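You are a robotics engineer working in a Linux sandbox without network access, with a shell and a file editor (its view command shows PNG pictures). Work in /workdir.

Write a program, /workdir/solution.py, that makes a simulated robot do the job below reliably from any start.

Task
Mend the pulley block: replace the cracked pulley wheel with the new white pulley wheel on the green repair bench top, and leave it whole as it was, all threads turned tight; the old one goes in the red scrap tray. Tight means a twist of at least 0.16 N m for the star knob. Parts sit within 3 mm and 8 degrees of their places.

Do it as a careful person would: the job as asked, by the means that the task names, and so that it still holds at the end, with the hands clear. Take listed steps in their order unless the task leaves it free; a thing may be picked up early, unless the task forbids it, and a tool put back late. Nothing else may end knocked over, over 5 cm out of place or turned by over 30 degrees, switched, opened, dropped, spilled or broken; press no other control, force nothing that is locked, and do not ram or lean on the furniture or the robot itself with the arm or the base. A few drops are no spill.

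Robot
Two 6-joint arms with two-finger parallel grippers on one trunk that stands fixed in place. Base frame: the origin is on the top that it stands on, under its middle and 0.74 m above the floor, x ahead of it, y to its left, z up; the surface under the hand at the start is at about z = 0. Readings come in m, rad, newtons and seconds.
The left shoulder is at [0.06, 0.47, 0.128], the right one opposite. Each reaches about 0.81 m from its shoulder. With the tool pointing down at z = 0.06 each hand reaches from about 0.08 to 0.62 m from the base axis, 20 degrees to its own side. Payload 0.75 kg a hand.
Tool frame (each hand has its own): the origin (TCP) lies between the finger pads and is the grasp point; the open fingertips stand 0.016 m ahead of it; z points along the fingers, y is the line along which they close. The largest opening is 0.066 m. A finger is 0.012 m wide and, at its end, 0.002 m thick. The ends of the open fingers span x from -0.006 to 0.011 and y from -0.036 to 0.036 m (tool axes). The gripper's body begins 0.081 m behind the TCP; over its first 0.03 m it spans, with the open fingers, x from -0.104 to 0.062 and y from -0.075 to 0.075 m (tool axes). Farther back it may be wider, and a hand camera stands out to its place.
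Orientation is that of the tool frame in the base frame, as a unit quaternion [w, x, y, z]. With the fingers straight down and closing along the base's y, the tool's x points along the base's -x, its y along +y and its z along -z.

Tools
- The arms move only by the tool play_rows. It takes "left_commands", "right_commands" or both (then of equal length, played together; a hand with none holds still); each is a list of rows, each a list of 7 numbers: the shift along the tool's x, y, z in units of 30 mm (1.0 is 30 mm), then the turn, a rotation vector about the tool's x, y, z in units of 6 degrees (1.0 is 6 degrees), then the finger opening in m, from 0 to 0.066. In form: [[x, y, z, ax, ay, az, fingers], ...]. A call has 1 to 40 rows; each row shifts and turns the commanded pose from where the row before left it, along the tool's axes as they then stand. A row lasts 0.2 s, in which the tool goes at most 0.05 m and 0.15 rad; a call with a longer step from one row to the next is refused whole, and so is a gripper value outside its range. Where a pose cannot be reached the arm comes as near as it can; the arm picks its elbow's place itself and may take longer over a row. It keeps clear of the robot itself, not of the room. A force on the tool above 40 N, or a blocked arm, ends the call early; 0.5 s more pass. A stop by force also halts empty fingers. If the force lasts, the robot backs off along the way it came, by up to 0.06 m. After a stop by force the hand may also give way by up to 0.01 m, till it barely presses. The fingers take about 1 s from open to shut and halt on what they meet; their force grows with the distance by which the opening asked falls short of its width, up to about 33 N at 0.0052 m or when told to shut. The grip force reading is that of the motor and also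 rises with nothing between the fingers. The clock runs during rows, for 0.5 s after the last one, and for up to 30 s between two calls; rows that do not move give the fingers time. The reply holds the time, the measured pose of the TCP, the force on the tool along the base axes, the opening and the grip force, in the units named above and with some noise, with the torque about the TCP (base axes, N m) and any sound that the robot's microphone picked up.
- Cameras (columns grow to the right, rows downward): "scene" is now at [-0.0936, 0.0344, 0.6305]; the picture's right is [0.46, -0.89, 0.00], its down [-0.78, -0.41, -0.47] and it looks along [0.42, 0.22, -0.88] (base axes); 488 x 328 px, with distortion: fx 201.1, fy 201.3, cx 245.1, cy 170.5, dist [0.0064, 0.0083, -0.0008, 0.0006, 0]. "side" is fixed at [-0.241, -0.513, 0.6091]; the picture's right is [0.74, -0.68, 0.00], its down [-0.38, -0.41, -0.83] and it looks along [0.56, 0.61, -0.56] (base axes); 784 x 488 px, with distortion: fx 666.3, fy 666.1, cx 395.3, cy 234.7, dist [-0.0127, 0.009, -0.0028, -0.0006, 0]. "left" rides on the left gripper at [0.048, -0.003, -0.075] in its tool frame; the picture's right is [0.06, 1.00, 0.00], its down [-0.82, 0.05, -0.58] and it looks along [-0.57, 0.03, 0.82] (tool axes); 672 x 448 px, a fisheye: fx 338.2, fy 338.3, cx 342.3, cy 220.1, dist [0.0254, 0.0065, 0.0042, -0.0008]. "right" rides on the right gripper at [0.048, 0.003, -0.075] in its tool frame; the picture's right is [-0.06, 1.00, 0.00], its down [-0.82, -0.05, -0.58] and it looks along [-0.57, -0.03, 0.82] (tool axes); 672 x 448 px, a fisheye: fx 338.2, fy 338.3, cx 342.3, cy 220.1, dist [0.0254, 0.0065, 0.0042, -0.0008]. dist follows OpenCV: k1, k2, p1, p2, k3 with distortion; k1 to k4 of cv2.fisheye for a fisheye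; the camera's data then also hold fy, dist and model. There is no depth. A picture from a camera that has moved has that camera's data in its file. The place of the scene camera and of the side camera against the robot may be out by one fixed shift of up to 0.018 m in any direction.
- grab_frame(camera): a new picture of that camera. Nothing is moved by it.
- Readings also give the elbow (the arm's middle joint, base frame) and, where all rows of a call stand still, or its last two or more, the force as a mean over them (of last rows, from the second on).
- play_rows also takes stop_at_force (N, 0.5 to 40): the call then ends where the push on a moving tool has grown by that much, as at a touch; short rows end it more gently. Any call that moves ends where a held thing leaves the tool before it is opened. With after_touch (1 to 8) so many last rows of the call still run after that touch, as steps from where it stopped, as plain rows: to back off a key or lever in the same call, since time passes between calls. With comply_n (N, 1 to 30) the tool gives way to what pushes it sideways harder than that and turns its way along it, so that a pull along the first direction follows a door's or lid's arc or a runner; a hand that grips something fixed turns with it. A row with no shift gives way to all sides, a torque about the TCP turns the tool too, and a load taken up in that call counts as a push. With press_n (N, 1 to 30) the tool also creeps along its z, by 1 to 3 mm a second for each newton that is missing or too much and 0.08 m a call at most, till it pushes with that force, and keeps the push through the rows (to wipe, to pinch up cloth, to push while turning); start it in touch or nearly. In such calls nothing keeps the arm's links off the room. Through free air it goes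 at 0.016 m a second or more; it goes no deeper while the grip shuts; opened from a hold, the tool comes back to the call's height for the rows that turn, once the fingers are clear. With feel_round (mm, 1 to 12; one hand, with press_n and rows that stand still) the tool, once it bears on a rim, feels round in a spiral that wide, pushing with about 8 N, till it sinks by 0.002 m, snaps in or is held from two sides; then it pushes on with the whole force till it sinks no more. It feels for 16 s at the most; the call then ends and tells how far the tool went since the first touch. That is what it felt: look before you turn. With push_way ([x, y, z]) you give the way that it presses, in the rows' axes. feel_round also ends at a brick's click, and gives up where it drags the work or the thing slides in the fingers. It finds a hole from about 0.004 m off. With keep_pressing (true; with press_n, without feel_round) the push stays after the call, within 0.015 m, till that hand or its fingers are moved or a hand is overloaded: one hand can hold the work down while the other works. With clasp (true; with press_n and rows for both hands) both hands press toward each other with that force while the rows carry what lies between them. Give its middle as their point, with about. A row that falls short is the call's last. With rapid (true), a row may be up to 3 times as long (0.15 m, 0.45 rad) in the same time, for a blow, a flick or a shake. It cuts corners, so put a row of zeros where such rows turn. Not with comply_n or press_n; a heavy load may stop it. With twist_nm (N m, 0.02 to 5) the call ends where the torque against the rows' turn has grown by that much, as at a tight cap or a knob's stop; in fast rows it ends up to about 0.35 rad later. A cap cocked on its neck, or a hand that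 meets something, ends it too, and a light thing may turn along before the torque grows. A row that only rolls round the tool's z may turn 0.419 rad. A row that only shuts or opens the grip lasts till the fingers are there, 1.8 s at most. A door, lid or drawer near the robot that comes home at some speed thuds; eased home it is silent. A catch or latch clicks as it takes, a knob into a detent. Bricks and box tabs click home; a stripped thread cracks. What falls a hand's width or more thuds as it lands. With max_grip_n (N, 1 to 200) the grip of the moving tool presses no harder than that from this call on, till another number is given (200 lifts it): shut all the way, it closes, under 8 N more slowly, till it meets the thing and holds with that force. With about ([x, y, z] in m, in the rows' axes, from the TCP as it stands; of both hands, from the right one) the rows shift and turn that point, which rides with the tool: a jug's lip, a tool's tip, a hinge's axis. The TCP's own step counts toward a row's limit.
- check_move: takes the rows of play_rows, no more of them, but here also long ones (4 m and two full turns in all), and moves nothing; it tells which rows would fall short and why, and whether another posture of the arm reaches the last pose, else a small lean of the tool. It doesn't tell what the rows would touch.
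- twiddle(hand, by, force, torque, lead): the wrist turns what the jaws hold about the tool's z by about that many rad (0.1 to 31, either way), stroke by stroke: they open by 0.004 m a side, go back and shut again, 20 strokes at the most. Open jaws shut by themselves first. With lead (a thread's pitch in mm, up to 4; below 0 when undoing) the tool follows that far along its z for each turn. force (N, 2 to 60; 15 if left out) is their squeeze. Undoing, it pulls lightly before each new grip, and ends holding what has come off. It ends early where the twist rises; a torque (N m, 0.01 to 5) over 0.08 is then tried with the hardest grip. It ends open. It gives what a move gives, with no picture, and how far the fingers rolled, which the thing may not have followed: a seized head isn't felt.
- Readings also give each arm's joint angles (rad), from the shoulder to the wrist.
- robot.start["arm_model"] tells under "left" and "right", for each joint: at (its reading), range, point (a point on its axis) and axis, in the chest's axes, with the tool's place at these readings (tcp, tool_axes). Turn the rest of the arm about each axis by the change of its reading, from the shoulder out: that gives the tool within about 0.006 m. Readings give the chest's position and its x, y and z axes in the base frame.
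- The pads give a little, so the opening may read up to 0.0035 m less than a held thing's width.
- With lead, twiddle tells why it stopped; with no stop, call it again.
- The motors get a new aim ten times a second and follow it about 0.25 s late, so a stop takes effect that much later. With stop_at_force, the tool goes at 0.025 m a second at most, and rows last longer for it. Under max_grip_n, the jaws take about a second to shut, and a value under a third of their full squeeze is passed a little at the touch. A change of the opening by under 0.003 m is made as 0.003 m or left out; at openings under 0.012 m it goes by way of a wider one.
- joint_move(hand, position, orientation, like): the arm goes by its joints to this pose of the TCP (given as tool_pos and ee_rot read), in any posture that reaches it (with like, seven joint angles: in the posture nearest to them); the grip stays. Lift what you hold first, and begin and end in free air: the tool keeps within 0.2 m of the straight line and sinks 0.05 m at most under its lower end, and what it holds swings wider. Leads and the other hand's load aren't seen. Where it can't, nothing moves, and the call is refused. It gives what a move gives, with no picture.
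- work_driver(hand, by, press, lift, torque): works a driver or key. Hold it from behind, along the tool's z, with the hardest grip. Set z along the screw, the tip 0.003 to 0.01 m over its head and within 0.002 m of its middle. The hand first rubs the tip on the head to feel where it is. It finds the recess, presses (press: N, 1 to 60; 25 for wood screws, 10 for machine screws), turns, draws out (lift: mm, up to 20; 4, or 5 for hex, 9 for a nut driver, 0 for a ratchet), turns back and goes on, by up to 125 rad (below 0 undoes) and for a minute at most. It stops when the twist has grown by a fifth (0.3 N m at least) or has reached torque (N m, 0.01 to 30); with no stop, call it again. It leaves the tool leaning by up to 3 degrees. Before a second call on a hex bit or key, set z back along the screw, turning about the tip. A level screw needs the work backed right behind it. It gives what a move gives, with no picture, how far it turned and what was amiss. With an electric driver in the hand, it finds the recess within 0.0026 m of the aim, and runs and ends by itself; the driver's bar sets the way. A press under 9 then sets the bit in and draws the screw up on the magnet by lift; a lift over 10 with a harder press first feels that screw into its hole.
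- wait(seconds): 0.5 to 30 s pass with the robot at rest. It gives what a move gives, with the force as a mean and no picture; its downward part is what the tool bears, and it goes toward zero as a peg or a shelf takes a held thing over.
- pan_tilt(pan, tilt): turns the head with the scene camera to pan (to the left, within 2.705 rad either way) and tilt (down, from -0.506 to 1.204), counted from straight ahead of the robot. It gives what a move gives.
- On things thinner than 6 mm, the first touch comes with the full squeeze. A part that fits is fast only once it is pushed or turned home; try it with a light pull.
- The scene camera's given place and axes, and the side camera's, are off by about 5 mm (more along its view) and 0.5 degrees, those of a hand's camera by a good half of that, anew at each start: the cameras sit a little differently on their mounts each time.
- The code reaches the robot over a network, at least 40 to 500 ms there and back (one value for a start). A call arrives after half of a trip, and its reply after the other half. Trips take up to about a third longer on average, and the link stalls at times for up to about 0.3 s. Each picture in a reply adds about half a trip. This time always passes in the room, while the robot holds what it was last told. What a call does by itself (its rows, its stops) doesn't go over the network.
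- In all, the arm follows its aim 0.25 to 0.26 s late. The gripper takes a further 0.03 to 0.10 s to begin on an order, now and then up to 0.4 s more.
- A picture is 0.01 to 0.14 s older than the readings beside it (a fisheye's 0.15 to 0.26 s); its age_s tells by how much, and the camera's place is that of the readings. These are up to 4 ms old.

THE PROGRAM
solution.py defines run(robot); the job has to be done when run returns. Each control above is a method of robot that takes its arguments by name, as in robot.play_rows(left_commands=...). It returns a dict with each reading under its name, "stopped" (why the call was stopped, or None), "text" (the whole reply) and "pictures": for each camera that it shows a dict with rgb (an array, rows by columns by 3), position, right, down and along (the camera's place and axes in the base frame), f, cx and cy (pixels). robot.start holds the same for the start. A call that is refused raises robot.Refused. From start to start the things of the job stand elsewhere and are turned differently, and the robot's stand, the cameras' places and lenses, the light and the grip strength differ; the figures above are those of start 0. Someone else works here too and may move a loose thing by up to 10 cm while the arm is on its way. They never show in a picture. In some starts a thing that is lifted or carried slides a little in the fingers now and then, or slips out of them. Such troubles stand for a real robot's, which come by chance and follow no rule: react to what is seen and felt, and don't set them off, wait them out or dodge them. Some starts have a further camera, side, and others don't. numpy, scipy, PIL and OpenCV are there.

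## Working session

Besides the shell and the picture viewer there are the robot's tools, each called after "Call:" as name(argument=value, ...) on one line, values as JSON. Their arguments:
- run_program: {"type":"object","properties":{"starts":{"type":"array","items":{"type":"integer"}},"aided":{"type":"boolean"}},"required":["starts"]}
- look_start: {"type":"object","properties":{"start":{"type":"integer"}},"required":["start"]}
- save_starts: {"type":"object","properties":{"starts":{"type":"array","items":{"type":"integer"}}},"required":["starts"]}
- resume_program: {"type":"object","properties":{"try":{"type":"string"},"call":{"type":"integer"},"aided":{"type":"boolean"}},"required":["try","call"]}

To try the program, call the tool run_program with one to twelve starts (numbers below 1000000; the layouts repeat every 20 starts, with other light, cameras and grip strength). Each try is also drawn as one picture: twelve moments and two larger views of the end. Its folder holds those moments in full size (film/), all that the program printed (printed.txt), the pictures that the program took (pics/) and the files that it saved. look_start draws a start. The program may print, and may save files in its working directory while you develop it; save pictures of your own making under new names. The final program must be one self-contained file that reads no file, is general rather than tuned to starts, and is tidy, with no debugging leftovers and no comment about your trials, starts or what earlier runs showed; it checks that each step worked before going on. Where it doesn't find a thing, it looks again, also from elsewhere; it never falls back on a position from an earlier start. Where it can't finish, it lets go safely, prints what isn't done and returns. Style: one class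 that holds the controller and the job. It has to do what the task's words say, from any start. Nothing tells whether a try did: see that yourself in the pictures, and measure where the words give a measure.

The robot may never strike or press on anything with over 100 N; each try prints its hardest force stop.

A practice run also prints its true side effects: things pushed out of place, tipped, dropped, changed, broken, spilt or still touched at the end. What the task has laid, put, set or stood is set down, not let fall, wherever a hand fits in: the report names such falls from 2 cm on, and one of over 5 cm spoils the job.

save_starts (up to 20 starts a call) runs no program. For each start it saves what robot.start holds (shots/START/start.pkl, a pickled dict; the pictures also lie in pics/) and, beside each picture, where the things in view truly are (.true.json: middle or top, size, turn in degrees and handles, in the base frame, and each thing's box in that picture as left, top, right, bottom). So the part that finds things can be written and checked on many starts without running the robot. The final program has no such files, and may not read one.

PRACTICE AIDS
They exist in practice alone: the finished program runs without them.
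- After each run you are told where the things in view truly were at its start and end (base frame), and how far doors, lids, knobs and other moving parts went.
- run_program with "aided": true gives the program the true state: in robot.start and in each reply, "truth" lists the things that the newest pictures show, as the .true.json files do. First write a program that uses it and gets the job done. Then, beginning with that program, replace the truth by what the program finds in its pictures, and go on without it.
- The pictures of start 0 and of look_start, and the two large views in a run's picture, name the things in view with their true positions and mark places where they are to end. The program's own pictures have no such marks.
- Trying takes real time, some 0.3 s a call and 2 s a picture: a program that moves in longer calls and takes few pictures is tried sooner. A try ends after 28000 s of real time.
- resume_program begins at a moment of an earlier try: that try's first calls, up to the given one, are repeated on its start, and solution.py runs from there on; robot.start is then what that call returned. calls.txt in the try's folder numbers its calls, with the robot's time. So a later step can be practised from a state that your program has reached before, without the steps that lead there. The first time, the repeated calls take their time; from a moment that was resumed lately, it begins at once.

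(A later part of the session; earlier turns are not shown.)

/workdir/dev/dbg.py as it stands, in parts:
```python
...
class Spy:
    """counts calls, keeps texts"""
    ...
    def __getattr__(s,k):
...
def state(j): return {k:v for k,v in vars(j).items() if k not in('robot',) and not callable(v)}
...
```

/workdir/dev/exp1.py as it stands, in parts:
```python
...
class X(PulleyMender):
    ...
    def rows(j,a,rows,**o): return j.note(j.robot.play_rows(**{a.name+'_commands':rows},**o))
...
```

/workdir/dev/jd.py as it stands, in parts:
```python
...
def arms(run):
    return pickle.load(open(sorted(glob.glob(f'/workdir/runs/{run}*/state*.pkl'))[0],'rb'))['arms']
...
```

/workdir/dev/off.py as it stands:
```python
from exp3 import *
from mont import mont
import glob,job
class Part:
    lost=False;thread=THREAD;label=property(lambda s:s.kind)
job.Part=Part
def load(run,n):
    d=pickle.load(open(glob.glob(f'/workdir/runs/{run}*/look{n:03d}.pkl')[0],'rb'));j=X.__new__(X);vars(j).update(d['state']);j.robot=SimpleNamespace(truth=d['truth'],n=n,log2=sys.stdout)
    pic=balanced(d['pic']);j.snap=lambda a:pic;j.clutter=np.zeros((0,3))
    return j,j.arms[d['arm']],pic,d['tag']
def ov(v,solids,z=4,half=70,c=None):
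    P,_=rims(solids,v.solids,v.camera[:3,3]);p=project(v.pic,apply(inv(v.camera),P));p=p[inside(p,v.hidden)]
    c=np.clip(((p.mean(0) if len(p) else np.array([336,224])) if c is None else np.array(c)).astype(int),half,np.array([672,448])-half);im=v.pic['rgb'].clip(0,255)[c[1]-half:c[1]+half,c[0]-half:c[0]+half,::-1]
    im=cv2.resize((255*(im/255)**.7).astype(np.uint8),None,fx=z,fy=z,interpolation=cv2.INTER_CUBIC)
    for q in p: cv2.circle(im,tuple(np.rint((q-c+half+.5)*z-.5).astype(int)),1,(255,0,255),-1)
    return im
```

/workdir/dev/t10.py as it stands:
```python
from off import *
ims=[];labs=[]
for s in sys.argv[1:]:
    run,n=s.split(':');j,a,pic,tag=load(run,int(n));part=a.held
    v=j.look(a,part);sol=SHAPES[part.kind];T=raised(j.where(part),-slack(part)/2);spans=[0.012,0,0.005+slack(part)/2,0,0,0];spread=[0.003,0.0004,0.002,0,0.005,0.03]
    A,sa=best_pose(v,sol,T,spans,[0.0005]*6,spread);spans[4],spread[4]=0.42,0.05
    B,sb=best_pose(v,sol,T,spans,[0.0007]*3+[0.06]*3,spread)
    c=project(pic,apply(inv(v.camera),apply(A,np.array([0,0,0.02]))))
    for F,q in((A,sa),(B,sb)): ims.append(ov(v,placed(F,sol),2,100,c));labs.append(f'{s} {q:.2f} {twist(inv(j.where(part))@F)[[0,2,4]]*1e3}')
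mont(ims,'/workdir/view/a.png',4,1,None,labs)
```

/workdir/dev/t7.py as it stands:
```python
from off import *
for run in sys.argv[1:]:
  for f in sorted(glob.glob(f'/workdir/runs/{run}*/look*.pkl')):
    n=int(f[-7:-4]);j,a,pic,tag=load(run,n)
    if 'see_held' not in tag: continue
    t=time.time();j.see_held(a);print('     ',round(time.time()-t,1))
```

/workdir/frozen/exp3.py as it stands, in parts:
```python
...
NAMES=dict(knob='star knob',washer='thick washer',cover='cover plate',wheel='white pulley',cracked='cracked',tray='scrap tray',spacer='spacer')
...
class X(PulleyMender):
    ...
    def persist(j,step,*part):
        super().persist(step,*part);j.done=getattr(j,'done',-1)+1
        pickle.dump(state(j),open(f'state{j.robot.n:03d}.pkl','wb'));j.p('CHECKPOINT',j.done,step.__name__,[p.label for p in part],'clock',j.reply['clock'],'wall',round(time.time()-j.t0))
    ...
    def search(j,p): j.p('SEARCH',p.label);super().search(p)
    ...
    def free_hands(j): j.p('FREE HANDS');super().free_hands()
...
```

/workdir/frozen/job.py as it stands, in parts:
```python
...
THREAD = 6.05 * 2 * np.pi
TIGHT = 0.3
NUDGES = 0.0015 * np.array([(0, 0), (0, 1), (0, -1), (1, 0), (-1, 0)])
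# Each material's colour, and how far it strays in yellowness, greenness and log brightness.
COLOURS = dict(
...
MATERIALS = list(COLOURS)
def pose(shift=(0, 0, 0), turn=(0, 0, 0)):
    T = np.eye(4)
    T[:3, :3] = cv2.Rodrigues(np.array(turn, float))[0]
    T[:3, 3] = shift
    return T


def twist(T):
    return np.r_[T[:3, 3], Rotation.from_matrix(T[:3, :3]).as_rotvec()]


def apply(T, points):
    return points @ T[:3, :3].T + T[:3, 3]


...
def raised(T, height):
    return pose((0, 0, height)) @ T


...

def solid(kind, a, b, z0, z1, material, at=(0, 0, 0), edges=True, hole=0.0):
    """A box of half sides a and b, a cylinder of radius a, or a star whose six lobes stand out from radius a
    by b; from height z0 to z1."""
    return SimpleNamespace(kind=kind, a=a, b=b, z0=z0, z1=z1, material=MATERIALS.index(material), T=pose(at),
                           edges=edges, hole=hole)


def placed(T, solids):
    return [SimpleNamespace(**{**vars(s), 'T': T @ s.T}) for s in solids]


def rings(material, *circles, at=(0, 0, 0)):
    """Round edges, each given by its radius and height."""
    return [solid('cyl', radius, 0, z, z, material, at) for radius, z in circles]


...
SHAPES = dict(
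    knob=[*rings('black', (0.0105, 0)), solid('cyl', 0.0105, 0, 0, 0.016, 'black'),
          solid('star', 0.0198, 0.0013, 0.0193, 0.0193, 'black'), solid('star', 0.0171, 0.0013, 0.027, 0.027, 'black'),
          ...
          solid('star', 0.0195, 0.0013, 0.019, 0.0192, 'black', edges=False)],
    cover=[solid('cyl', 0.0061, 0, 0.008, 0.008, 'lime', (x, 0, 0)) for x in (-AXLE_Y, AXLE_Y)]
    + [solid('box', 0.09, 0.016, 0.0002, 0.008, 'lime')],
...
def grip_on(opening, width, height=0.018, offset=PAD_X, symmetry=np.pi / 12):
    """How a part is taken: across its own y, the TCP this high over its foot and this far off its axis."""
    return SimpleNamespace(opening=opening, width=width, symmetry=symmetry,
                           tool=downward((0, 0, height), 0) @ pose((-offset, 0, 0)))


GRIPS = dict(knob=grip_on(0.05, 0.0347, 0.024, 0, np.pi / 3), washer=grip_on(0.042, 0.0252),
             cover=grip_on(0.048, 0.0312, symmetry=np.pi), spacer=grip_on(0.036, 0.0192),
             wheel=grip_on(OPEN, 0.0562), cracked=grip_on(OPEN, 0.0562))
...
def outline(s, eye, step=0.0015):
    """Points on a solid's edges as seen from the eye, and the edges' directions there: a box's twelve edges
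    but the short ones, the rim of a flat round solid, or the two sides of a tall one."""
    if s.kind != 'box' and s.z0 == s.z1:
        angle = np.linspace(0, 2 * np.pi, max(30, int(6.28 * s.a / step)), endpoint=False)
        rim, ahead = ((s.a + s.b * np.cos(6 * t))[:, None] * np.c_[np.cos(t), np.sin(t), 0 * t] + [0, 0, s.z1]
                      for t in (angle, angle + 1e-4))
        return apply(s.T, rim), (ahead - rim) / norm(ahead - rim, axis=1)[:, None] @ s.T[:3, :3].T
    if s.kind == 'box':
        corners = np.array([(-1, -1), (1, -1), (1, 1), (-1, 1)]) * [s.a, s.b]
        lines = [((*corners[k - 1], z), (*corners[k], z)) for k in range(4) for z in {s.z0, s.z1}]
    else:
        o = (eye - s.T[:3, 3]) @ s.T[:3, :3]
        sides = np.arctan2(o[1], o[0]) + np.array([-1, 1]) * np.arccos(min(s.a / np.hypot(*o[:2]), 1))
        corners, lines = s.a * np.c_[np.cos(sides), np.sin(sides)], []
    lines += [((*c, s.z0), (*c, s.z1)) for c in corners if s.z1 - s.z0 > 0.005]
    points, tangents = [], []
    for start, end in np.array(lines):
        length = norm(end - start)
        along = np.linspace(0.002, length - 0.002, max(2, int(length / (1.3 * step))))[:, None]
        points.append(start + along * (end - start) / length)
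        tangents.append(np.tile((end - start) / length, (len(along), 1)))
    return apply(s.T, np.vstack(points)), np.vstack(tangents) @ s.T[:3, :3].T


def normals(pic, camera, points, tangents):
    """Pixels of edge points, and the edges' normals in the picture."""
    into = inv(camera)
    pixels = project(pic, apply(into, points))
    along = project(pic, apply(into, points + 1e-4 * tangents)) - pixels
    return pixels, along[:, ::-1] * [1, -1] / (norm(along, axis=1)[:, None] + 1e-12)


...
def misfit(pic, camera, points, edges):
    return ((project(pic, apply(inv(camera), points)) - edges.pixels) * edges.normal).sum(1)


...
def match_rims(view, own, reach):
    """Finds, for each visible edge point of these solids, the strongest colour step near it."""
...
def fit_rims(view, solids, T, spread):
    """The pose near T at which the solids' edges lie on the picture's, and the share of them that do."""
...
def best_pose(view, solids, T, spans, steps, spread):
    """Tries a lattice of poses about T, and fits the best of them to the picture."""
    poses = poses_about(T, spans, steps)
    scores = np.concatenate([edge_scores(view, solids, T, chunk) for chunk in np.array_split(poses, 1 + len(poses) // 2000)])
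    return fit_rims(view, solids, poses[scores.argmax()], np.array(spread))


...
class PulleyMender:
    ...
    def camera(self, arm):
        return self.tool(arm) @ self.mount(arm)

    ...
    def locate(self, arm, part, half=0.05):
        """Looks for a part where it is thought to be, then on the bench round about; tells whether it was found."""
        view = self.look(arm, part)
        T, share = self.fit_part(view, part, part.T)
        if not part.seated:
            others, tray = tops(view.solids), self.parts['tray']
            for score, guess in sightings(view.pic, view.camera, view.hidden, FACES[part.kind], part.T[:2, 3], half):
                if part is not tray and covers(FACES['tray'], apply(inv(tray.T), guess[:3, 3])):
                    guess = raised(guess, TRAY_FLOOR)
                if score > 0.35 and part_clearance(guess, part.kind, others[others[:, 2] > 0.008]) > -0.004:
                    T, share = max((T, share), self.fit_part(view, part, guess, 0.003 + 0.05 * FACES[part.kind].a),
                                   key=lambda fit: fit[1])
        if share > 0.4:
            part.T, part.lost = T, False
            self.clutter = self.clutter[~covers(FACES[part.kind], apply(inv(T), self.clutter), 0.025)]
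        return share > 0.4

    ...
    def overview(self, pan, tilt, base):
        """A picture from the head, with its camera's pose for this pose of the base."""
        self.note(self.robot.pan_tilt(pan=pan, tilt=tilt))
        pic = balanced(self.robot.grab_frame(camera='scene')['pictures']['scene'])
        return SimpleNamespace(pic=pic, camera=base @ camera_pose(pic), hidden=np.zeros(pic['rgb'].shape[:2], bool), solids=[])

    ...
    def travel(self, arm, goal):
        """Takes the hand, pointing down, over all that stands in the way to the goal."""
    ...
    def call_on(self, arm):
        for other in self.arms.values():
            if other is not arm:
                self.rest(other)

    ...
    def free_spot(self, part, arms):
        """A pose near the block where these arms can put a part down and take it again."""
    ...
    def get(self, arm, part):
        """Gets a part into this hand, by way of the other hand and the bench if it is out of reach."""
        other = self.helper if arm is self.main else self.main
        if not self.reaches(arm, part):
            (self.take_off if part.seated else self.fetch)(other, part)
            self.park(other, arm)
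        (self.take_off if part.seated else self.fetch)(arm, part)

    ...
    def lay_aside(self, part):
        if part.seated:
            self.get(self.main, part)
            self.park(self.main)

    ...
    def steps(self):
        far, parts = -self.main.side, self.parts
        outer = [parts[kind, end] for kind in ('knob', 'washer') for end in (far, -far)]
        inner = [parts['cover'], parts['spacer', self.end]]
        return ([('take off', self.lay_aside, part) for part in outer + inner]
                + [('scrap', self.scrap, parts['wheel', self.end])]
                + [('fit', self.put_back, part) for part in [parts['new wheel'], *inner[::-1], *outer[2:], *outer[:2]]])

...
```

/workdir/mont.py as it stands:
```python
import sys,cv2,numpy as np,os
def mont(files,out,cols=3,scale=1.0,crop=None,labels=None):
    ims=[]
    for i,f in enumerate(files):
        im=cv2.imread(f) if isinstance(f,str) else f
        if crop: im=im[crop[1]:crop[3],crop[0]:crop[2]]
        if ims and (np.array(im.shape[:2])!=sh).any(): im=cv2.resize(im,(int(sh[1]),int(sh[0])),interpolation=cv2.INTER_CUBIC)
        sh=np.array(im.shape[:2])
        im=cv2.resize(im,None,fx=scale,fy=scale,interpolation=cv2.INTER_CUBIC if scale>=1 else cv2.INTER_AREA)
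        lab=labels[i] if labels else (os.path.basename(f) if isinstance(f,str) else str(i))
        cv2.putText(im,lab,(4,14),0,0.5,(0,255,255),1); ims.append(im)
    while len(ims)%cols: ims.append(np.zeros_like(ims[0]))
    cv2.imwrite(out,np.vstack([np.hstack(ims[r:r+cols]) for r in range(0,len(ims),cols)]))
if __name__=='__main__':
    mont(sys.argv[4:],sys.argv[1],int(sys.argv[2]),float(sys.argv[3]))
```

View /workdir/view/a.png

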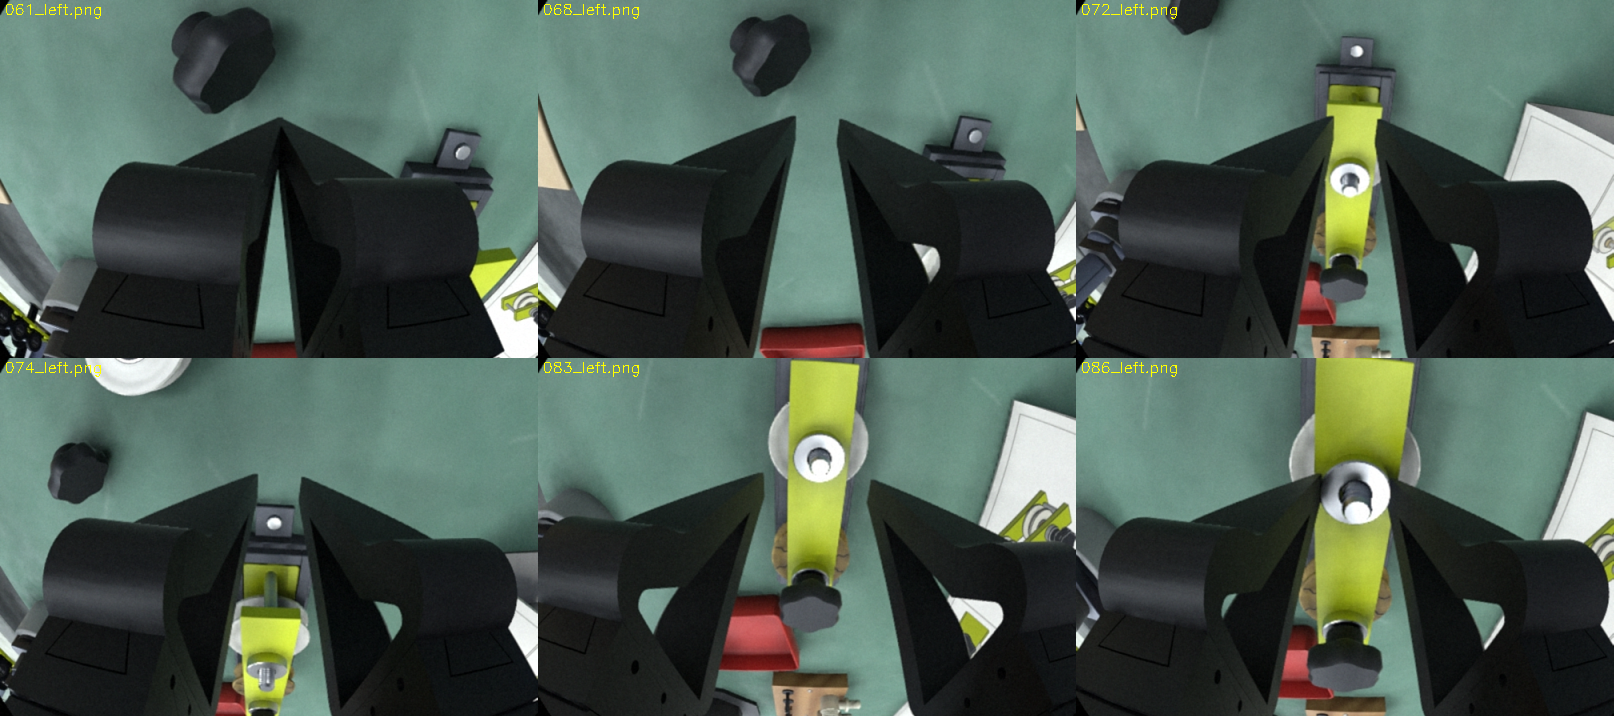

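```bash
cd /workdir && python3 - <<'E'
s=open('job.py').read()
def rep(a,b,n=1):
    global s
    assert s.count(a)==n,(a,s.count(a))
    s=s.replace(a,b)
rep('''edges=True, hole=0.0):
    """A box of half sides a and b, a cylinder of radius a, or a star whose six lobes stand out from radius a
    by b; from height z0 to z1."""
    return SimpleNamespace(kind=kind, a=a, b=b, z0=z0, z1=z1, material=MATERIALS.index(material), T=pose(at),
                           edges=edges, hole=hole)''','''edges=True, hole=0.0, bulge=0.0):
    """A box of half sides a and b, a cylinder of radius a, or a star whose six lobes stand out from radius a
    by b; from height z0 to z1. A flat one stands for an edge, which may be rounded with the radius bulge."""
    return SimpleNamespace(kind=kind, a=a, b=b, z0=z0, z1=z1, material=MATERIALS.index(material), T=pose(at),
                           edges=edges, hole=hole, bulge=bulge)''')
rep('''    if s.kind != 'box' and s.z0 == s.z1:
        angle = np.linspace(0, 2 * np.pi, max(30, int(6.28 * s.a / step)), endpoint=False)
        rim, ahead = ((s.a + s.b * np.cos(6 * t))[:, None] * np.c_[np.cos(t), np.sin(t), 0 * t] + [0, 0, s.z1]
                      for t in (angle, angle + 1e-4))
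''','''    o = (eye - s.T[:3, 3]) @ s.T[:3, :3]
    if s.kind != 'box' and s.z0 == s.z1:
        angle = np.linspace(0, 2 * np.pi, max(30, int(6.28 * s.a / step)), endpoint=False)
        slope = np.arctan((s.a - o[0] * np.cos(angle) - o[1] * np.sin(angle)) / (o[2] - s.z1)).clip(*CLIP)
        radius, z = s.a + s.bulge * (np.cos(slope) - 1), s.z1 + s.bulge * np.sin(slope)
        rim, ahead = (np.c_[(radius + s.b * np.cos(6 * t))[:, None] * np.c_[np.cos(t), np.sin(t)], z]
                      for t in (angle, angle + 1e-4))
''')
rep('''        o = (eye - s.T[:3, 3]) @ s.T[:3, :3]
        sides''','''        sides''')
rep("TIGHT = 0.3\n","TIGHT = 0.3\nCLIP = [-0.7, 0.7]\n")
rep("others[others[:, 2] > 0.008]","others[others[:, 2] > 0.006]")
rep("washer=grip_on(0.042, 0.0252)","washer=grip_on(0.042, 0.0252, 0.0185)")
open('job.py','w').write(s)
E
cd dev && cat > t12.py <<'E'
from off import *
D=pickle.load(open('/tmp/knob.pkl','rb'))
for k,v,T in D:
    v.pic['rgb']=v.pic['rgb'].astype(np.float32)
    for s in v.solids: s.bulge=0
def shape(p):
    r1,b1,z1,r2,b2,z2,ro,c0,c1=p*1e-3;job.CLIP[:]=[-c0*100,c1*100]
    return [*rings('black',(0.0105,0)),solid('cyl',0.0105,0,0,0.014,'black'),solid('star',r1,b1,z1,z1,'black',bulge=ro),solid('star',r2,b2,z2,z2,'black'),
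      solid('star',r2-.0004,b2,0.014,z2-.0002,'black',edges=False),solid('star',r1-.0008,b1,z1-.002,z1+.001,'black',edges=False)]
def ev(p,show=False):
    S=shape(p);o={}
    for k,v,T in D:
        sp=np.array([.002,.0004 if k=='held' else .002,.001 if k=='held' else .0004,0,0,.05])
        F,s=fit_rims(v,S,T,sp);F,s=fit_rims(v,S,F,sp);o.setdefault(k,[]).append((s,*twist(inv(T)@F)[[0,2]]*1e3))
    if show: print(p,{k:(np.mean(x,0).round(2),float(np.min(x,0)[0].round(2))) for k,x in o.items()},flush=True)
    return np.mean([np.mean(x,0)[0] for x in o.values()])
if __name__=='__main__':
  p=np.array([19.6,1.3,19.3,17.1,1.3,26.6,6,7,7]);best=ev(p,True)
  for step in (.5,.25,.12):
    for it in range(4):
      ch=False
      for d in [*np.eye(9)[[0,1,3,4,5]],np.eye(9)[2]*2,*np.eye(9)[6:]*4,np.array([-.5,0,0,0,0,0,3,0,0]),np.array([0,0,1,0,0,0,4,0,0])]:
        for s in (1,-1):
            q=p+s*step*d;e=ev(q)
            if e>best+.001: p,best,ch=q,e,True;break
      ev(p,True)
      if not ch: break
E
timeout 570 python3 t12.py
```

```text
[19.6  1.3 19.3 17.1  1.3 26.6  6.   7.   7. ] {'block': (array([ 0.72, -0.05, -0.12]), 0.54), 'bench': (array([ 0.78, -0.07,  0.1 ]), 0.62), 'held': (array([ 0.62, -0.36,  0.25]), 0.51)}
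[19.6  1.3 20.3 17.1  1.3 26.1  8.   7.   7. ] {'block': (array([ 0.77, -0.15, -0.03]), 0.6), 'bench': (array([ 0.82, -0.02, -0.06]), 0.69), 'held': (array([ 0.7 , -0.56,  0.9 ]), 0.63)}
[19.6  1.3 20.3 17.1  1.3 26.1  8.   7.   7. ] {'block': (array([ 0.77, -0.15, -0.03]), 0.6), 'bench': (array([ 0.82, -0.02, -0.06]), 0.69), 'held': (array([ 0.7 , -0.56,  0.9 ]), 0.63)}
[19.48  1.3  20.3  17.1   1.3  26.1   8.75  7.    7.  ] {'block': (array([ 0.77, -0.21,  0.26]), 0.62), 'bench': (array([ 0.82, -0.14,  0.24]), 0.68), 'held': (array([ 0.71, -0.65,  0.96]), 0.65)}
[19.48  1.3  20.3  17.1   1.3  26.35  8.75  7.    7.  ] {'block': (array([ 0.79, -0.18,  0.21]), 0.64), 'bench': (array([ 0.84, -0.17,  0.22]), 0.71), 'held': (array([ 0.69, -0.64,  0.8 ]), 0.61)}
[19.48  1.3  20.3  17.1   1.3  26.35  8.75  7.    7.  ] {'block': (array([ 0.79, -0.18,  0.21]), 0.64), 'bench': (array([ 0.84, -0.17,  0.22]), 0.71), 'held': (array([ 0.69, -0.64,  0.8 ]), 0.61)}
[19.6   1.3  20.3  17.1   1.3  26.47  9.23  7.    7.  ] {'block': (array([ 0.8 , -0.11, -0.31]), 0.62), 'bench': (array([ 0.83, -0.04, -0.29]), 0.71), 'held': (array([ 0.72, -0.53,  0.5 ]), 0.64)}
[19.6   1.3  20.3  17.1   1.3  26.59  9.71  7.    7.  ] {'block': (array([ 0.8 , -0.1 , -0.43]), 0.63), 'bench': (array([ 0.83, -0.04, -0.39]), 0.71), 'held': (array([ 0.72, -0.5 ,  0.32]), 0.65)}
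[19.6   1.3  20.3  17.1   1.3  26.71  9.71  7.    7.  ] {'block': (array([ 0.81, -0.09, -0.47]), 0.63), 'bench': (array([ 0.85, -0.05, -0.41]), 0.72), 'held': (array([ 0.71, -0.5 ,  0.24]), 0.62)}
[19.6   1.3  20.3  17.1   1.3  26.71  9.71  7.    7.  ] {'block': (array([ 0.81, -0.09, -0.47]), 0.63), 'bench': (array([ 0.85, -0.05, -0.41]), 0.72), 'held': (array([ 0.71, -0.5 ,  0.24]), 0.62)}
```

```bash
cd /workdir && python3 - <<'E'
s=open('job.py').read()
def rep(a,b,n=1):
    global s
    assert s.count(a)==n,(a,s.count(a))
    s=s.replace(a,b)
a=s.index("    knob=[*rings('black'");b=s.index("    cover=[solid")
s=s[:a]+'''    knob=[*rings('black', (0.0105, 0)), solid('cyl', 0.0105, 0, 0, 0.014, 'black'),
          solid('star', 0.0196, 0.0013, 0.0202, 0.0202, 'black', bulge=0.0095),
          solid('star', 0.0171, 0.0013, 0.0265, 0.0265, 'black'),
          solid('star', 0.0167, 0.0013, 0.014, 0.0263, 'black', edges=False),
          solid('star', 0.0188, 0.0013, 0.0182, 0.0212, 'black', edges=False)],
'''+s[b:]
rep("TIGHT = 0.3\nCLIP = [-0.7, 0.7]\n","TIGHT = 0.3\n");rep("clip(*CLIP)","clip(-0.7, 0.7)")
open('job.py','w').write(s)
E
cd dev; python3 t10.py 016_start29:84 016_start39:294 014:99 016_start22:350;  python3 t7.py 016_start2 | grep knob | sed 's/  */ /g'
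```

```text
 50 held knob [ 0.27 0.02 24.16] change [ -1.38 0.02 0.68 -0. 0.19 -11.75] foot [ 68.45 161.24 41.57] [0.76, 0.82]
 83 held knob [-0.67 0.02 25.44] change [ 0.08 0.02 0.28 -0. 2.94 -9.51] foot [-53.94 171.94 40.07] [0.66, 0.87]
 286 held knob [ 0.58 0.03 24.8 ] change [-0.03 0.03 0.29 0. 1.41 -0.89] foot [ -0.65 -43.42 102.4 ] [0.64, 0.84]
 288 held knob [ 1.16 0.04 22.36] change [-0.61 0.04 1.14 -0. -0.01 10.68] foot [ -0.21 -44.09 105. ] [0.69, 0.76]
 297 held knob [-0.69 0.05 22.97] change [-0.12 0.05 1.38 0. 1.8 5.43] foot [ 0.6 -44.02 104.29] [0.61, 0.76]
 350 held knob [ 0.52 0.02 25.13] change [-0.43 0.02 -1.8 0. 1.59 7.14] foot [ -2.07 42.96 106.09] [0.71, 0.79]
 53 held knob [-1.43 0.08 25.17] change [-0.36 0.08 -0.59 -0. 3.06 -2.03] foot [115.42 63.2 38.54] [0.6, 0.79]
 84 held knob [ 2.88 0.01 24.18] change [ -3.36 0.01 0.76 -0.07 108.57 -2.33] foot [-40.65 236.5 40.77] [0.6, 0.94]
 293 held knob [ 1.59 0.04 23.59] change [-1.53 0.04 1.45 -0. 0.44 5.56] foot [ -1.92 -45.47 107.76] [0.74, 0.72]
 334 held knob [ 0.85 0.03 23.74] change [ 0.51 0.03 0.21 0. 2.08 -1.95] foot [ -0.18 44.15 103.2 ] [0.64, 0.77]
 343 held knob [ 0.85 0.11 22.92] change [-0.89 0.11 0.99 -0. 0.35 17.62] foot [ -1.22 44.32 103.48] [0.72, 0.73]
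 52 held knob [-1.97 0. 25.18] change [ -0.04 0. 0.18 -0. 4.07 -14.41] foot [-220.77 87.68 40.11] [0.73, 0.82]
 85 held knob [-1.03 0.07 25.72] change [ 0. 0.07 -0.53 -0. 4.27 0.65] foot [ 68.75 160.25 38.26] [0.72, 0.92]
 288 held knob [ 1.16 0.04 22.36] change [-0.61 0.04 1.14 -0. -0.01 10.68] foot [ -0.21 -44.09 105. ] [0.69, 0.76]
 298 held knob [-0.49 0.01 21.28] change [-0.71 0.01 1.67 0. -0.44 2.06] foot [ 0.82 -43.03 106.83] [0.7, 0.75]
 334 held knob [ 0.85 0.03 23.74] change [ 0.51 0.03 0.21 0. 2.08 -1.95] foot [ -0.18 44.15 103.2 ] [0.64, 0.77]
 344 held knob [ 0.36 0.1 23.21] change [-1.24 0.1 1.47 -0. 0.15 4.59] foot [ -0.82 41.56 104.85] [0.71, 0.73]
 51 held knob [ 0.25 0.05 25.87] change [-0.62 0.05 -0.42 -0. 3.55 -7.44] foot [-115.29 64.73 40.37] [0.74, 0.93]
 85 held knob [-1.03 0.07 25.72] change [ 0. 0.07 -0.53 -0. 4.27 0.65] foot [ 68.75 160.25 38.26] [0.72, 0.92]
 286 held knob [ 0.58 0.03 24.8 ] change [-0.03 0.03 0.29 0. 1.41 -0.89] foot [ -0.65 -43.42 102.4 ] [0.64, 0.84]
 334 held knob [ 0.85 0.03 23.74] change [ 0.51 0.03 0.21 0. 2.08 -1.95] foot [ -0.18 44.15 103.2 ] [0.64, 0.77]
 51 held knob [ 0.25 0.05 25.87] change [-0.62 0.05 -0.42 -0. 3.55 -7.44] foot [-115.29 64.73 40.37] [0.74, 0.93]
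 86 held knob [ 0.74 -0.03 24.38] change [-0.55 -0.03 0.72 0. 3.05 0.83] foot [ 90.56 137.82 38.62] [0.69, 0.93]
 288 held knob [ 1.16 0.04 22.36] change [-0.61 0.04 1.14 -0. -0.01 10.68] foot [ -0.21 -44.09 105. ] [0.69, 0.76]
 331 held knob [ 1.27 0.06 23.39] change [-1.22 0.06 1.3 -0. 0.66 2.59] foot [ -2.18 41.62 103.67] [0.74, 0.77]
 50 held knob [ 0.27 0.02 24.16] change [ -1.38 0.02 0.68 -0. 0.19 -11.75] foot [ 68.45 161.24 41.57] [0.76, 0.82]
 84 held knob [ 2.88 0.01 24.18] change [ -3.36 0.01 0.76 -0.07 108.57 -2.33] foot [-40.65 236.5 40.77] [0.6, 0.94]
 335 held knob [ 0.21 0.04 23.82] change [-0.83 0.04 0.34 -0. 0.48 -1.3 ] foot [ -1.69 40.92 103.42] [0.64, 0.65]
```

View /workdir/view/a.png

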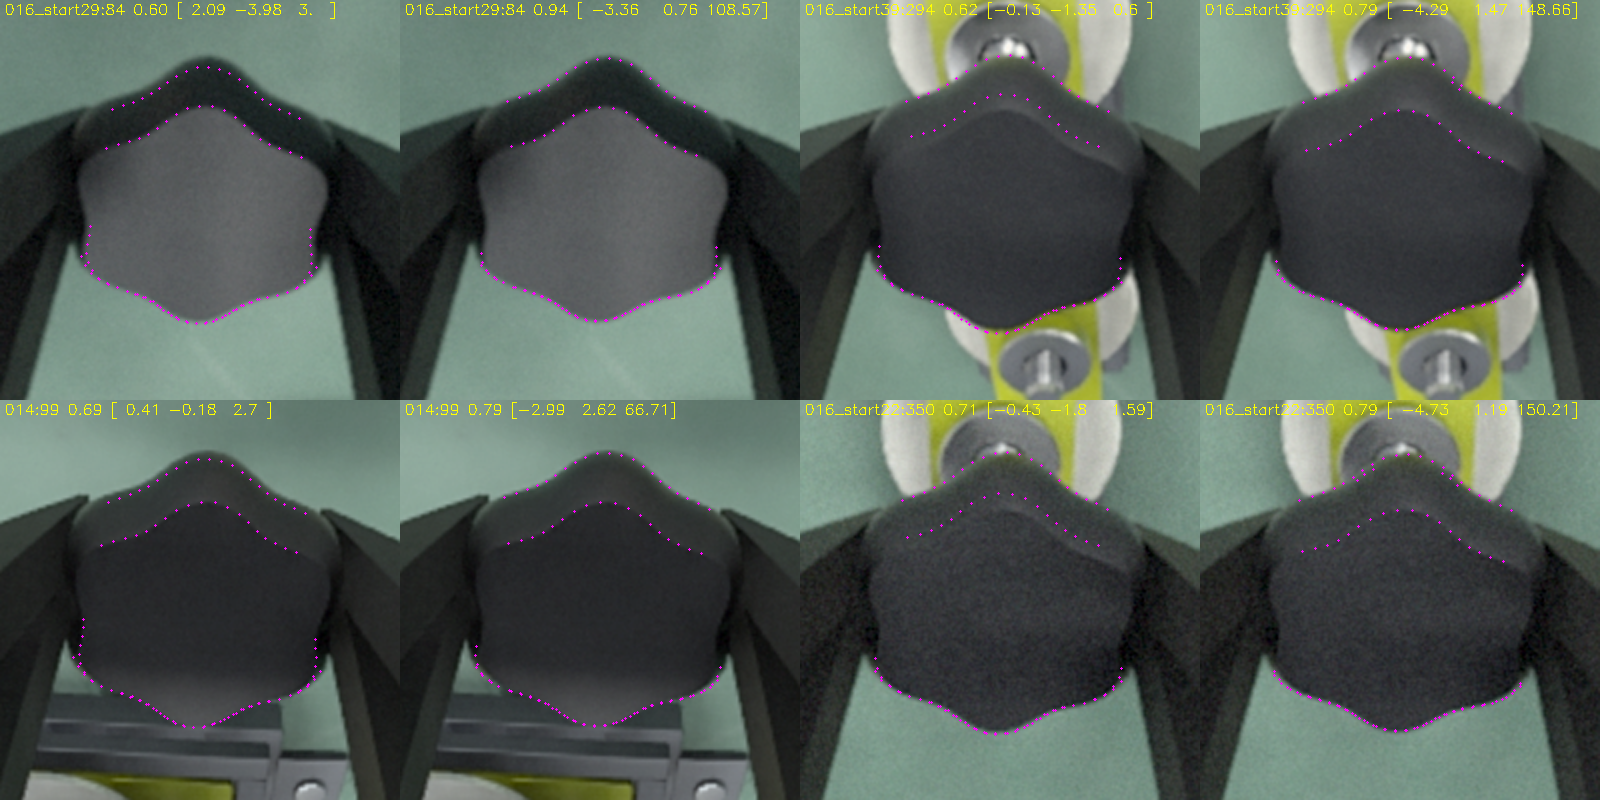

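```bash
cd /workdir/dev && cat > t13.py <<'E'
from off import *
from scipy.optimize import least_squares
from scipy.sparse import lil_matrix
D=pickle.load(open('/tmp/knob.pkl','rb'));O=[]
S=SHAPES['knob']
for k,v,T in D:
    v.pic['rgb']=v.pic['rgb'].astype(np.float32)
    sm=cv2.GaussianBlur(np.sqrt(v.pic['rgb']),(0,0),1.3);v.pic['slopes']=np.dstack([cv2.Sobel(sm,-1,1,0,scale=1/8),cv2.Sobel(sm,-1,0,1,scale=1/8)])
    for s in v.solids: s.bulge=0
    if k=='held': F,s=best_pose(v,S,T,[.006,0,.004,0,.18,0],[.0005]*3+[.03]*3,[.003,.0004,.002,0,.05,.03])
    else:
        F=T
        for _ in range(2): F,s=fit_rims(v,S,F,np.array([.002,.002,.002,.05,.05,.05]))
    px=[]
    for i in (2,3):
        own=placed(F,S)
        for m,x in enumerate(own): x.edges=m==i
        e=match_rims(v,own,2)
        if e is None: px.append(np.zeros((0,2)));continue
        px.append(e.pixels[abs(misfit(v.pic,v.camera,e.points,e))<1.2])
    v.pic={a:b for a,b in v.pic.items() if a not in('rgb','slopes')};O.append((k,v,T,px))
def res1(p,x,o):
    k,v,T,px=o;F=T@pose(x[:3]*1e-3,(0,0,x[3]*1e-2));r1,b1,z1,r2,b2,z2,ro=p*1e-3;out=[]
    for s,q in zip(placed(F,[solid('star',r1,b1,z1,z1,'black',bulge=ro),solid('star',r2,b2,z2,z2,'black')]),px):
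        P,t=outline(s,v.camera[:3,3],s.a*6.28/200.5);u,n=normals(v.pic,v.camera,P,t)
        i=norm(q[:,None]-u,axis=2).argmin(1);out.append(((q-u[i])*n[i]).sum(1))
    return np.r_[np.concatenate(out)/.6,x[2]/(0.7 if k=='held' else .3),x[0]/3,x[1]/3,x[3]/5]
def res(z): return np.concatenate([res1(z[:7],z[7+4*i:11+4*i],o) for i,o in enumerate(O)])
z=np.r_[19.6,1.3,20.2,17.1,1.3,26.5,9.5,np.zeros(4*len(O))]
sp=lil_matrix((len(res(z)),len(z)));a=0
for i,o in enumerate(O): n=len(res1(z[:7],np.zeros(4),o));sp[a:a+n,:7]=1;sp[a:a+n,7+4*i:11+4*i]=1;a+=n
r=least_squares(res,z,jac_sparsity=sp,loss='soft_l1',diff_step=None,x_scale=1,max_nfev=25)
print(r.x[:7],r.cost,np.sqrt(np.mean(r.fun**2))*.6)
for k in('held','bench','block'): x=np.array([r.x[7+4*i:11+4*i] for i,o in enumerate(O) if o[0]==k]);print(k,x.mean(0),x.std(0),np.mean([np.sqrt(np.mean(res1(r.x[:7],r.x[7+4*i:11+4*i],o)**2))*.6 for i,o in enumerate(O) if o[0]==k]))
E
timeout 570 python3 t13.py
```

```text
[19.49  1.33 20.26 16.91  1.25 27.24 10.49] 1716.5496073642132 0.5339973533791543
held [-0.58  0.03  0.17  0.29] [0.44 0.04 0.94 0.98] 0.6350239724723387
bench [-0.29  0.01 -0.    0.59] [0.17 0.17 0.71 0.53] 0.47900950822274446
block [ 0.02  0.01 -0.16  0.14] [0.32 0.04 0.26 0.35] 0.39460278152273065
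```

```bash
cd /workdir && sed -i "s/solid('star', 0.0196, 0.0013, 0.0202, 0.0202, 'black', bulge=0.0095)/solid('star', 0.0195, 0.0013, 0.0202, 0.0202, 'black', bulge=0.0105)/; s/solid('star', 0.0171, 0.0013, 0.0265, 0.0265, 'black')/solid('star', 0.0169, 0.0013, 0.0272, 0.0272, 'black')/; s/solid('star', 0.0167, 0.0013, 0.014, 0.0263/solid('star', 0.0165, 0.0013, 0.014, 0.027/" job.py && cd dev && sed -i 's/n=int(f\[-7:-4\]);j,a,pic,tag=load(run,n)/n=int(f[-7:-4]);j,a,pic,tag=load(f.split("\/")[3],n)/' t7.py && sed -i "s/if 'see_held' not in tag: continue/if 'see_held' not in tag or a.held.kind!='knob': continue/" t7.py && python3 t7.py 016 | grep knob | sed 's/  */ /g'; python3 t10.py 016_start29:84 016_start39:294 014:99 016_start22:350
```

```text
 50 held knob [ 0.14 0.01 24.7 ] change [ -1.25 0.01 0.14 -0. 2.02 -11.1 ] foot [ 68.58 161.22 41.03] [0.75, 0.83]
 83 held knob [ 0.2 -0.01 24.86] change [ -0.78 -0.01 0.86 -0. 3.73 -10.33] foot [-53.97 172.81 40.64] [0.8, 0.9]
 297 held knob [-0.1 0.06 22.71] change [-0.71 0.06 1.64 0. 1.85 9.95] foot [ 0.51 -44.6 104.55] [0.72, 0.79]
 350 held knob [ 3.56 0.08 23.66] change [ -3.47 0.08 -0.33 -0.19 114.88 -3.14] foot [ -2.3 39.93 107.55] [0.72, 0.85]
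 53 held knob [-0.6 0.04 24.64] change [-1.19 0.04 -0.06 -0. 3.61 -4.25] foot [115.38 64.03 39.07] [0.74, 0.78]
 84 held knob [-0.13 0.09 25.21] change [-0.76 0.09 -0.09 -0. 3.9 7.46] foot [ 80.33 149.38 38.67] [0.92]
 293 held knob [ 1.51 0.04 24.04] change [-1.45 0.04 1. -0. 0.44 2.45] foot [ -1.91 -45.38 107.31] [0.7, 0.74]
 343 held knob [ 0.74 0.13 23.39] change [-0.78 0.13 0.51 -0. 0.54 13.13] foot [ -1.24 44.44 103.01] [0.68, 0.69]
 52 held knob [-0.72 -0.09 24.29] change [ -1.29 -0.09 1.07 0. 3.7 -11.08] foot [-222.02 87.61 41.01] [0.77, 0.95]
 85 held knob [ 1.05 0.03 24.11] change [-1.15 0.03 0.57 -0. 4.91 -0.28] foot [-127.25 56.71 39.64] [0.9]
 298 held knob [-0.69 -0.05 21.87] change [-0.51 -0.05 1.08 0. 0.95 1.6 ] foot [ 0.9 -42.84 106.24] [0.77, 0.79]
 344 held knob [ 0.38 0.05 23.56] change [-1.26 0.05 1.12 0. 0.23 8.28] foot [ -0.77 41.54 104.49] [0.73, 0.73]
 51 held knob [ 0.03 -0.06 25.74] change [-1.61 -0.06 -0.27 -0. 4.21 1.4 ] foot [115.87 90.48 37.32] [0.82]
 85 held knob [-0.11 -0.01 25.12] change [-0.92 -0.01 0.07 0. 4.76 1.85] foot [ 68.68 161.18 38.86] [0.85]
 286 held knob [ 0.66 -0.09 25.11] change [-0.11 -0.09 -0.02 0. 2.35 1.29] foot [ -0.54 -43.5 102.09] [0.69, 0.79]
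 334 held knob [ 1.32 -0.03 23.6 ] change [ 0.03 -0.03 0.35 0. 2.21 5.51] foot [ -0.11 43.67 103.34] [0.67, 0.81]
 51 held knob [ 1.03 -0.03 25.34] change [-1.4 -0.03 0.11 -0. 4.23 -5.88] foot [-115.36 65.51 40.9 ] [0.93]
 86 held knob [ 0.84 -0.02 24.63] change [-0.65 -0.02 0.48 -0. 3.28 -3.01] foot [ 90.57 137.91 38.37] [0.92]
 288 held knob [ 1.08 0.09 22.82] change [-0.53 0.09 0.68 -0. -0.12 7.62] foot [ -0.24 -44. 104.54] [0.74, 0.84]
 331 held knob [ 1.23 0.03 23.79] change [-1.17 0.03 0.9 0. 0.6 5.63] foot [ -2.16 41.66 103.27] [0.74, 0.78]
 50 held knob [-0.27 0.03 24.89] change [-0.82 0.03 -0. 0. 1.33 3.39] foot [ 68.32 161.79 39.98] [0.74, 0.43]
 84 held knob [-0.34 0.04 26.81] change [-0.14 0.04 -1.87 -0. 2.53 -1.41] foot [-40.63 233.27 38.15] [0.71, 0.98]
 282 held knob [ 1.36 0.04 23.26] change [-2.87 0.04 0.41 0.16 88.52 5.35] foot [ -1.81 -48.62 105.77] [0.59, 0.77]
 335 held knob [ 0.21 0.05 24.17] change [-0.84 0.05 -0.01 -0. 0.53 -2.78] foot [ -1.71 40.92 103.06] [0.6, 0.61]
 52 held knob [ 0.28 0.04 24.42] change [-1.11 0.04 0.43 -0. 4.14 5.18] foot [-103.43 -77.45 38.57] [0.66, 0.82]
 85 held knob [ 1.01 0.06 24.41] change [-1.09 0.06 0.71 -0. 4.13 3.17] foot [-114.75 29.92 41.75] [0.82]
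 283 held knob [-0.46 0.09 24.56] change [-0.25 0.09 -0.07 0. 1.87 19.44] foot [ 0.11 -43.45 103.32] [0.7, 0.76]
 339 held knob [ 0.59 0.04 24.79] change [-0.36 0.04 0.15 -0. 0.37 0.02] foot [ 1.17 42.48 104.58] [0.71, 0.71]
 49 held knob [-0.24 -0. 23.98] change [-1.04 -0. 0.77 -0. 4.4 1.26] foot [ 6.83 185.8 40.67] [0.82]
 82 held knob [ 0.82 0.03 23.81] change [-0.03 0.03 0.8 -0. 4.24 26. ] foot [ 80.24 233.94 40.1 ] [0.85]
 317 held knob [ 0.71 0.1 24.15] change [ 0.17 0.1 1.12 -0. 2.64 -6.14] foot [ -0.68 -45.22 102.37] [0.74, 0.83]
 368 held knob [ 1.19 -0.01 23.99] change [-0.4 -0.01 0.88 0. 3.22 3.69] foot [ 1.45 41.3 105.64] [0.72, 0.84]
 53 held knob [ 1.26 0.05 24.33] change [-0.93 0.05 0.37 -0. 4.2 2.08] foot [ 19.44 259.97 39.91] [0.93]
 85 held knob [ 1.4 0.04 24.42] change [-1.03 0.04 0.33 -0. 5.07 -8.32] foot [-89.66 139.46 41.13] [0.89]
 294 held knob [ 3.2 0.04 23.46] change [ -3.06 0.04 -0.03 0.07 112.96 2.26] foot [ -1.65 -44.43 104.01] [0.61, 0.91]
 300 held knob [ 3.21 0.06 24.81] change [ 0.89 0.05 -1.67 -0. 1.3 2.58] foot [-106.57 6.42 38.2 ] [0.77, 0.86]
 320 held knob [-0.11 0.03 22.22] change [-0.8 0.03 1.02 0. 2.18 14.11] foot [ -0.69 -43.36 105.14] [0.67, 0.77]
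 364 held knob [ 0.85 0.05 24.78] change [ 0.1 0.05 -0.15 -0. 0.44 -2.43] foot [ -0.14 43.52 102.32] [0.62, 0.66]
```

View /workdir/view/a.png

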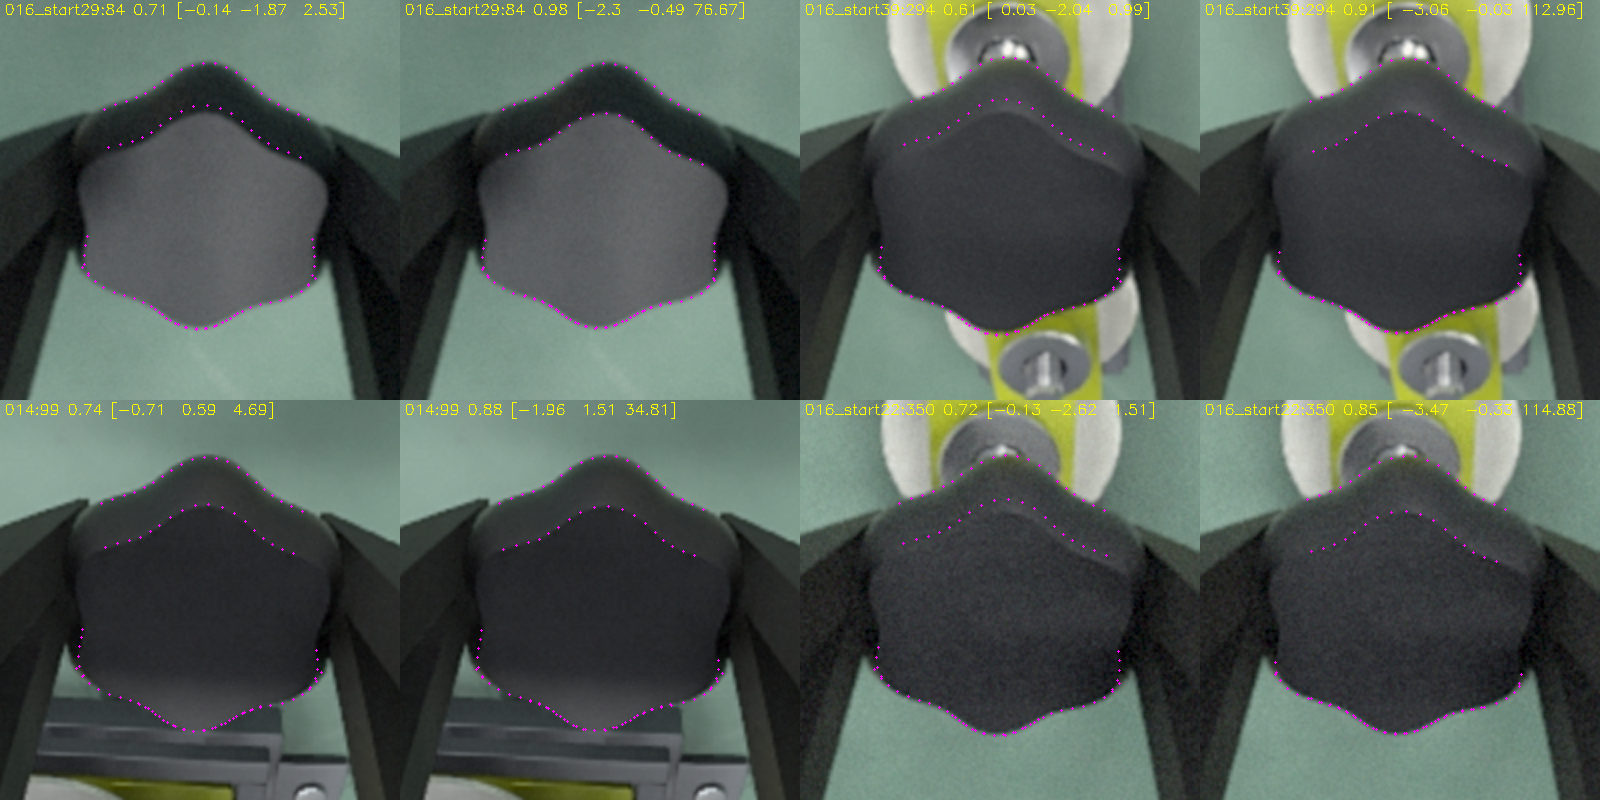

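```bash
cd /workdir && cat > dev/drop.py <<'E'
"""practice only: opens the fingers in mid-carry to exercise the recovery"""
from exp3 import *
class Dropper(Spy):
    plan=None
    def play_rows(s,**a):
        key=next(k for k in a if 'commands' in k);rows=a[key]
        if s.plan is not None and s.armed():
            n=len([r for r in rows if any(abs(x)>1e-9 for x in r[:6])])
            if s.plan<n:
                k=s.plan;s.plan=None;w=min(0.066,s.j.arms[key[:-9]].width+0.009)
                a[key]=[list(r) for r in rows[:k]]+[[*r[:6],w] for r in (list(rows[k:k+3])+[[0]*7]*3)[:3]]
                r=dict(Spy.__getattr__(s,'play_rows')(**a));r['stopped']='stopped: the held thing left the tool (test)';r[key[:-9]+'_width']=0.0
                return r
            s.plan-=n
        return Spy.__getattr__(s,'play_rows')(**a)
    def armed(s):
        names=[sys._getframe(k).f_code.co_name for k in range(2,9)]
        return any(a.held for a in s.j.arms.values()) and ('rise' in names or 'travel' in names) and 'rest' not in names
def dsetup(robot,cls=X):
    robot=Dropper(robot);j=cls(robot);j.t0=time.time();robot.j=j;return j
E
cp job.py dev/exp3.py frozen/ && cat > solution.py <<'E'
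import sys; sys.path[:0]=['/workdir/frozen']
import job
sys.path[1:1]=['/workdir/dev']
from drop import *
def run(robot):
    j=dsetup(robot);rng=np.random.default_rng(int(abs(robot.start['left_tool_pos'][0])*1e4));j.persist(j.prepare);a=j.main
    for _,step,part in j.steps()[:7]:
        try:
            j.get(a,part)
            T=j.free_spot(part,[a]);j.robot.plan=int(rng.integers(0,4));k=j.robot.plan
            j.travel(a,raised(T,0.04)@GRIPS[part.kind].tool)
        except RuntimeError as e: j.p('DROP',part.label,k,e)
        try:
            j.free_hands();j.search(part);j.p('RESULT found',part.label,part.seated,part.T[:3,3]*1e3)
        except RuntimeError as e:
            j.p('RESULT missing',part.label,e);part.lost=True
        j.call_on(None);j.overview(0,1.1,j.world);pickle.dump(state(j),open(f'state{j.robot.n:03d}.pkl','wb'))
        j.p('truth',[(t['name'],np.round(apply(j.world,np.array(t['middle']))*1e3).tolist()) for t in j.robot.truth if NAMES[part.kind] in t['name'] and 'middle' in t])
        if part.seated: j.lay_aside(part)
E
python3 -c "
import pickle;d=pickle.load(open('/workdir/runs/016_start22/look050.pkl','rb'));print(d['truth'][:3])"
```

```text
[{'name': 'white pulley wheel', 'centre': [0.25, 0.1, 0.037], 'size': [0.057, 0.057, 0.018], 'yaw': -90.0, 'tilt': 0, 'foot_top_z': [0.028, 0.046]}, {'name': 'white pulley wheel', 'centre': [0.154, 0.154, 0.009], 'size': [0.057, 0.057, 0.018], 'yaw': 176.0, 'tilt': 0, 'foot_top_z': [0.0, 0.018]}, {'name': 'cover plate', 'centre': [0.25, 0.057, 0.058], 'size': [0.18, 0.032, 0.008], 'yaw': -90.0, 'tilt': 0, 'foot_top_z': [0.054, 0.062]}]
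```

```bash
cd /workdir && sed -i "s/np.round(apply(j.world,np.array(t\['middle'\]))\*1e3).tolist())/np.round(apply(j.base(a),np.array(t['centre']))*1e3).tolist(),t['tilt'])/; s/and 'middle' in t/and 'centre' in t/" solution.py && tail -3 solution.py
```

```text
        j.call_on(None);j.overview(0,1.1,j.world);pickle.dump(state(j),open(f'state{j.robot.n:03d}.pkl','wb'))
        j.p('truth',[(t['name'],np.round(apply(j.base(a),np.array(t['centre']))*1e3).tolist(),t['tilt']) for t in j.robot.truth if NAMES[part.kind] in t['name'] and 'centre' in t])
        if part.seated: j.lay_aside(part)
```

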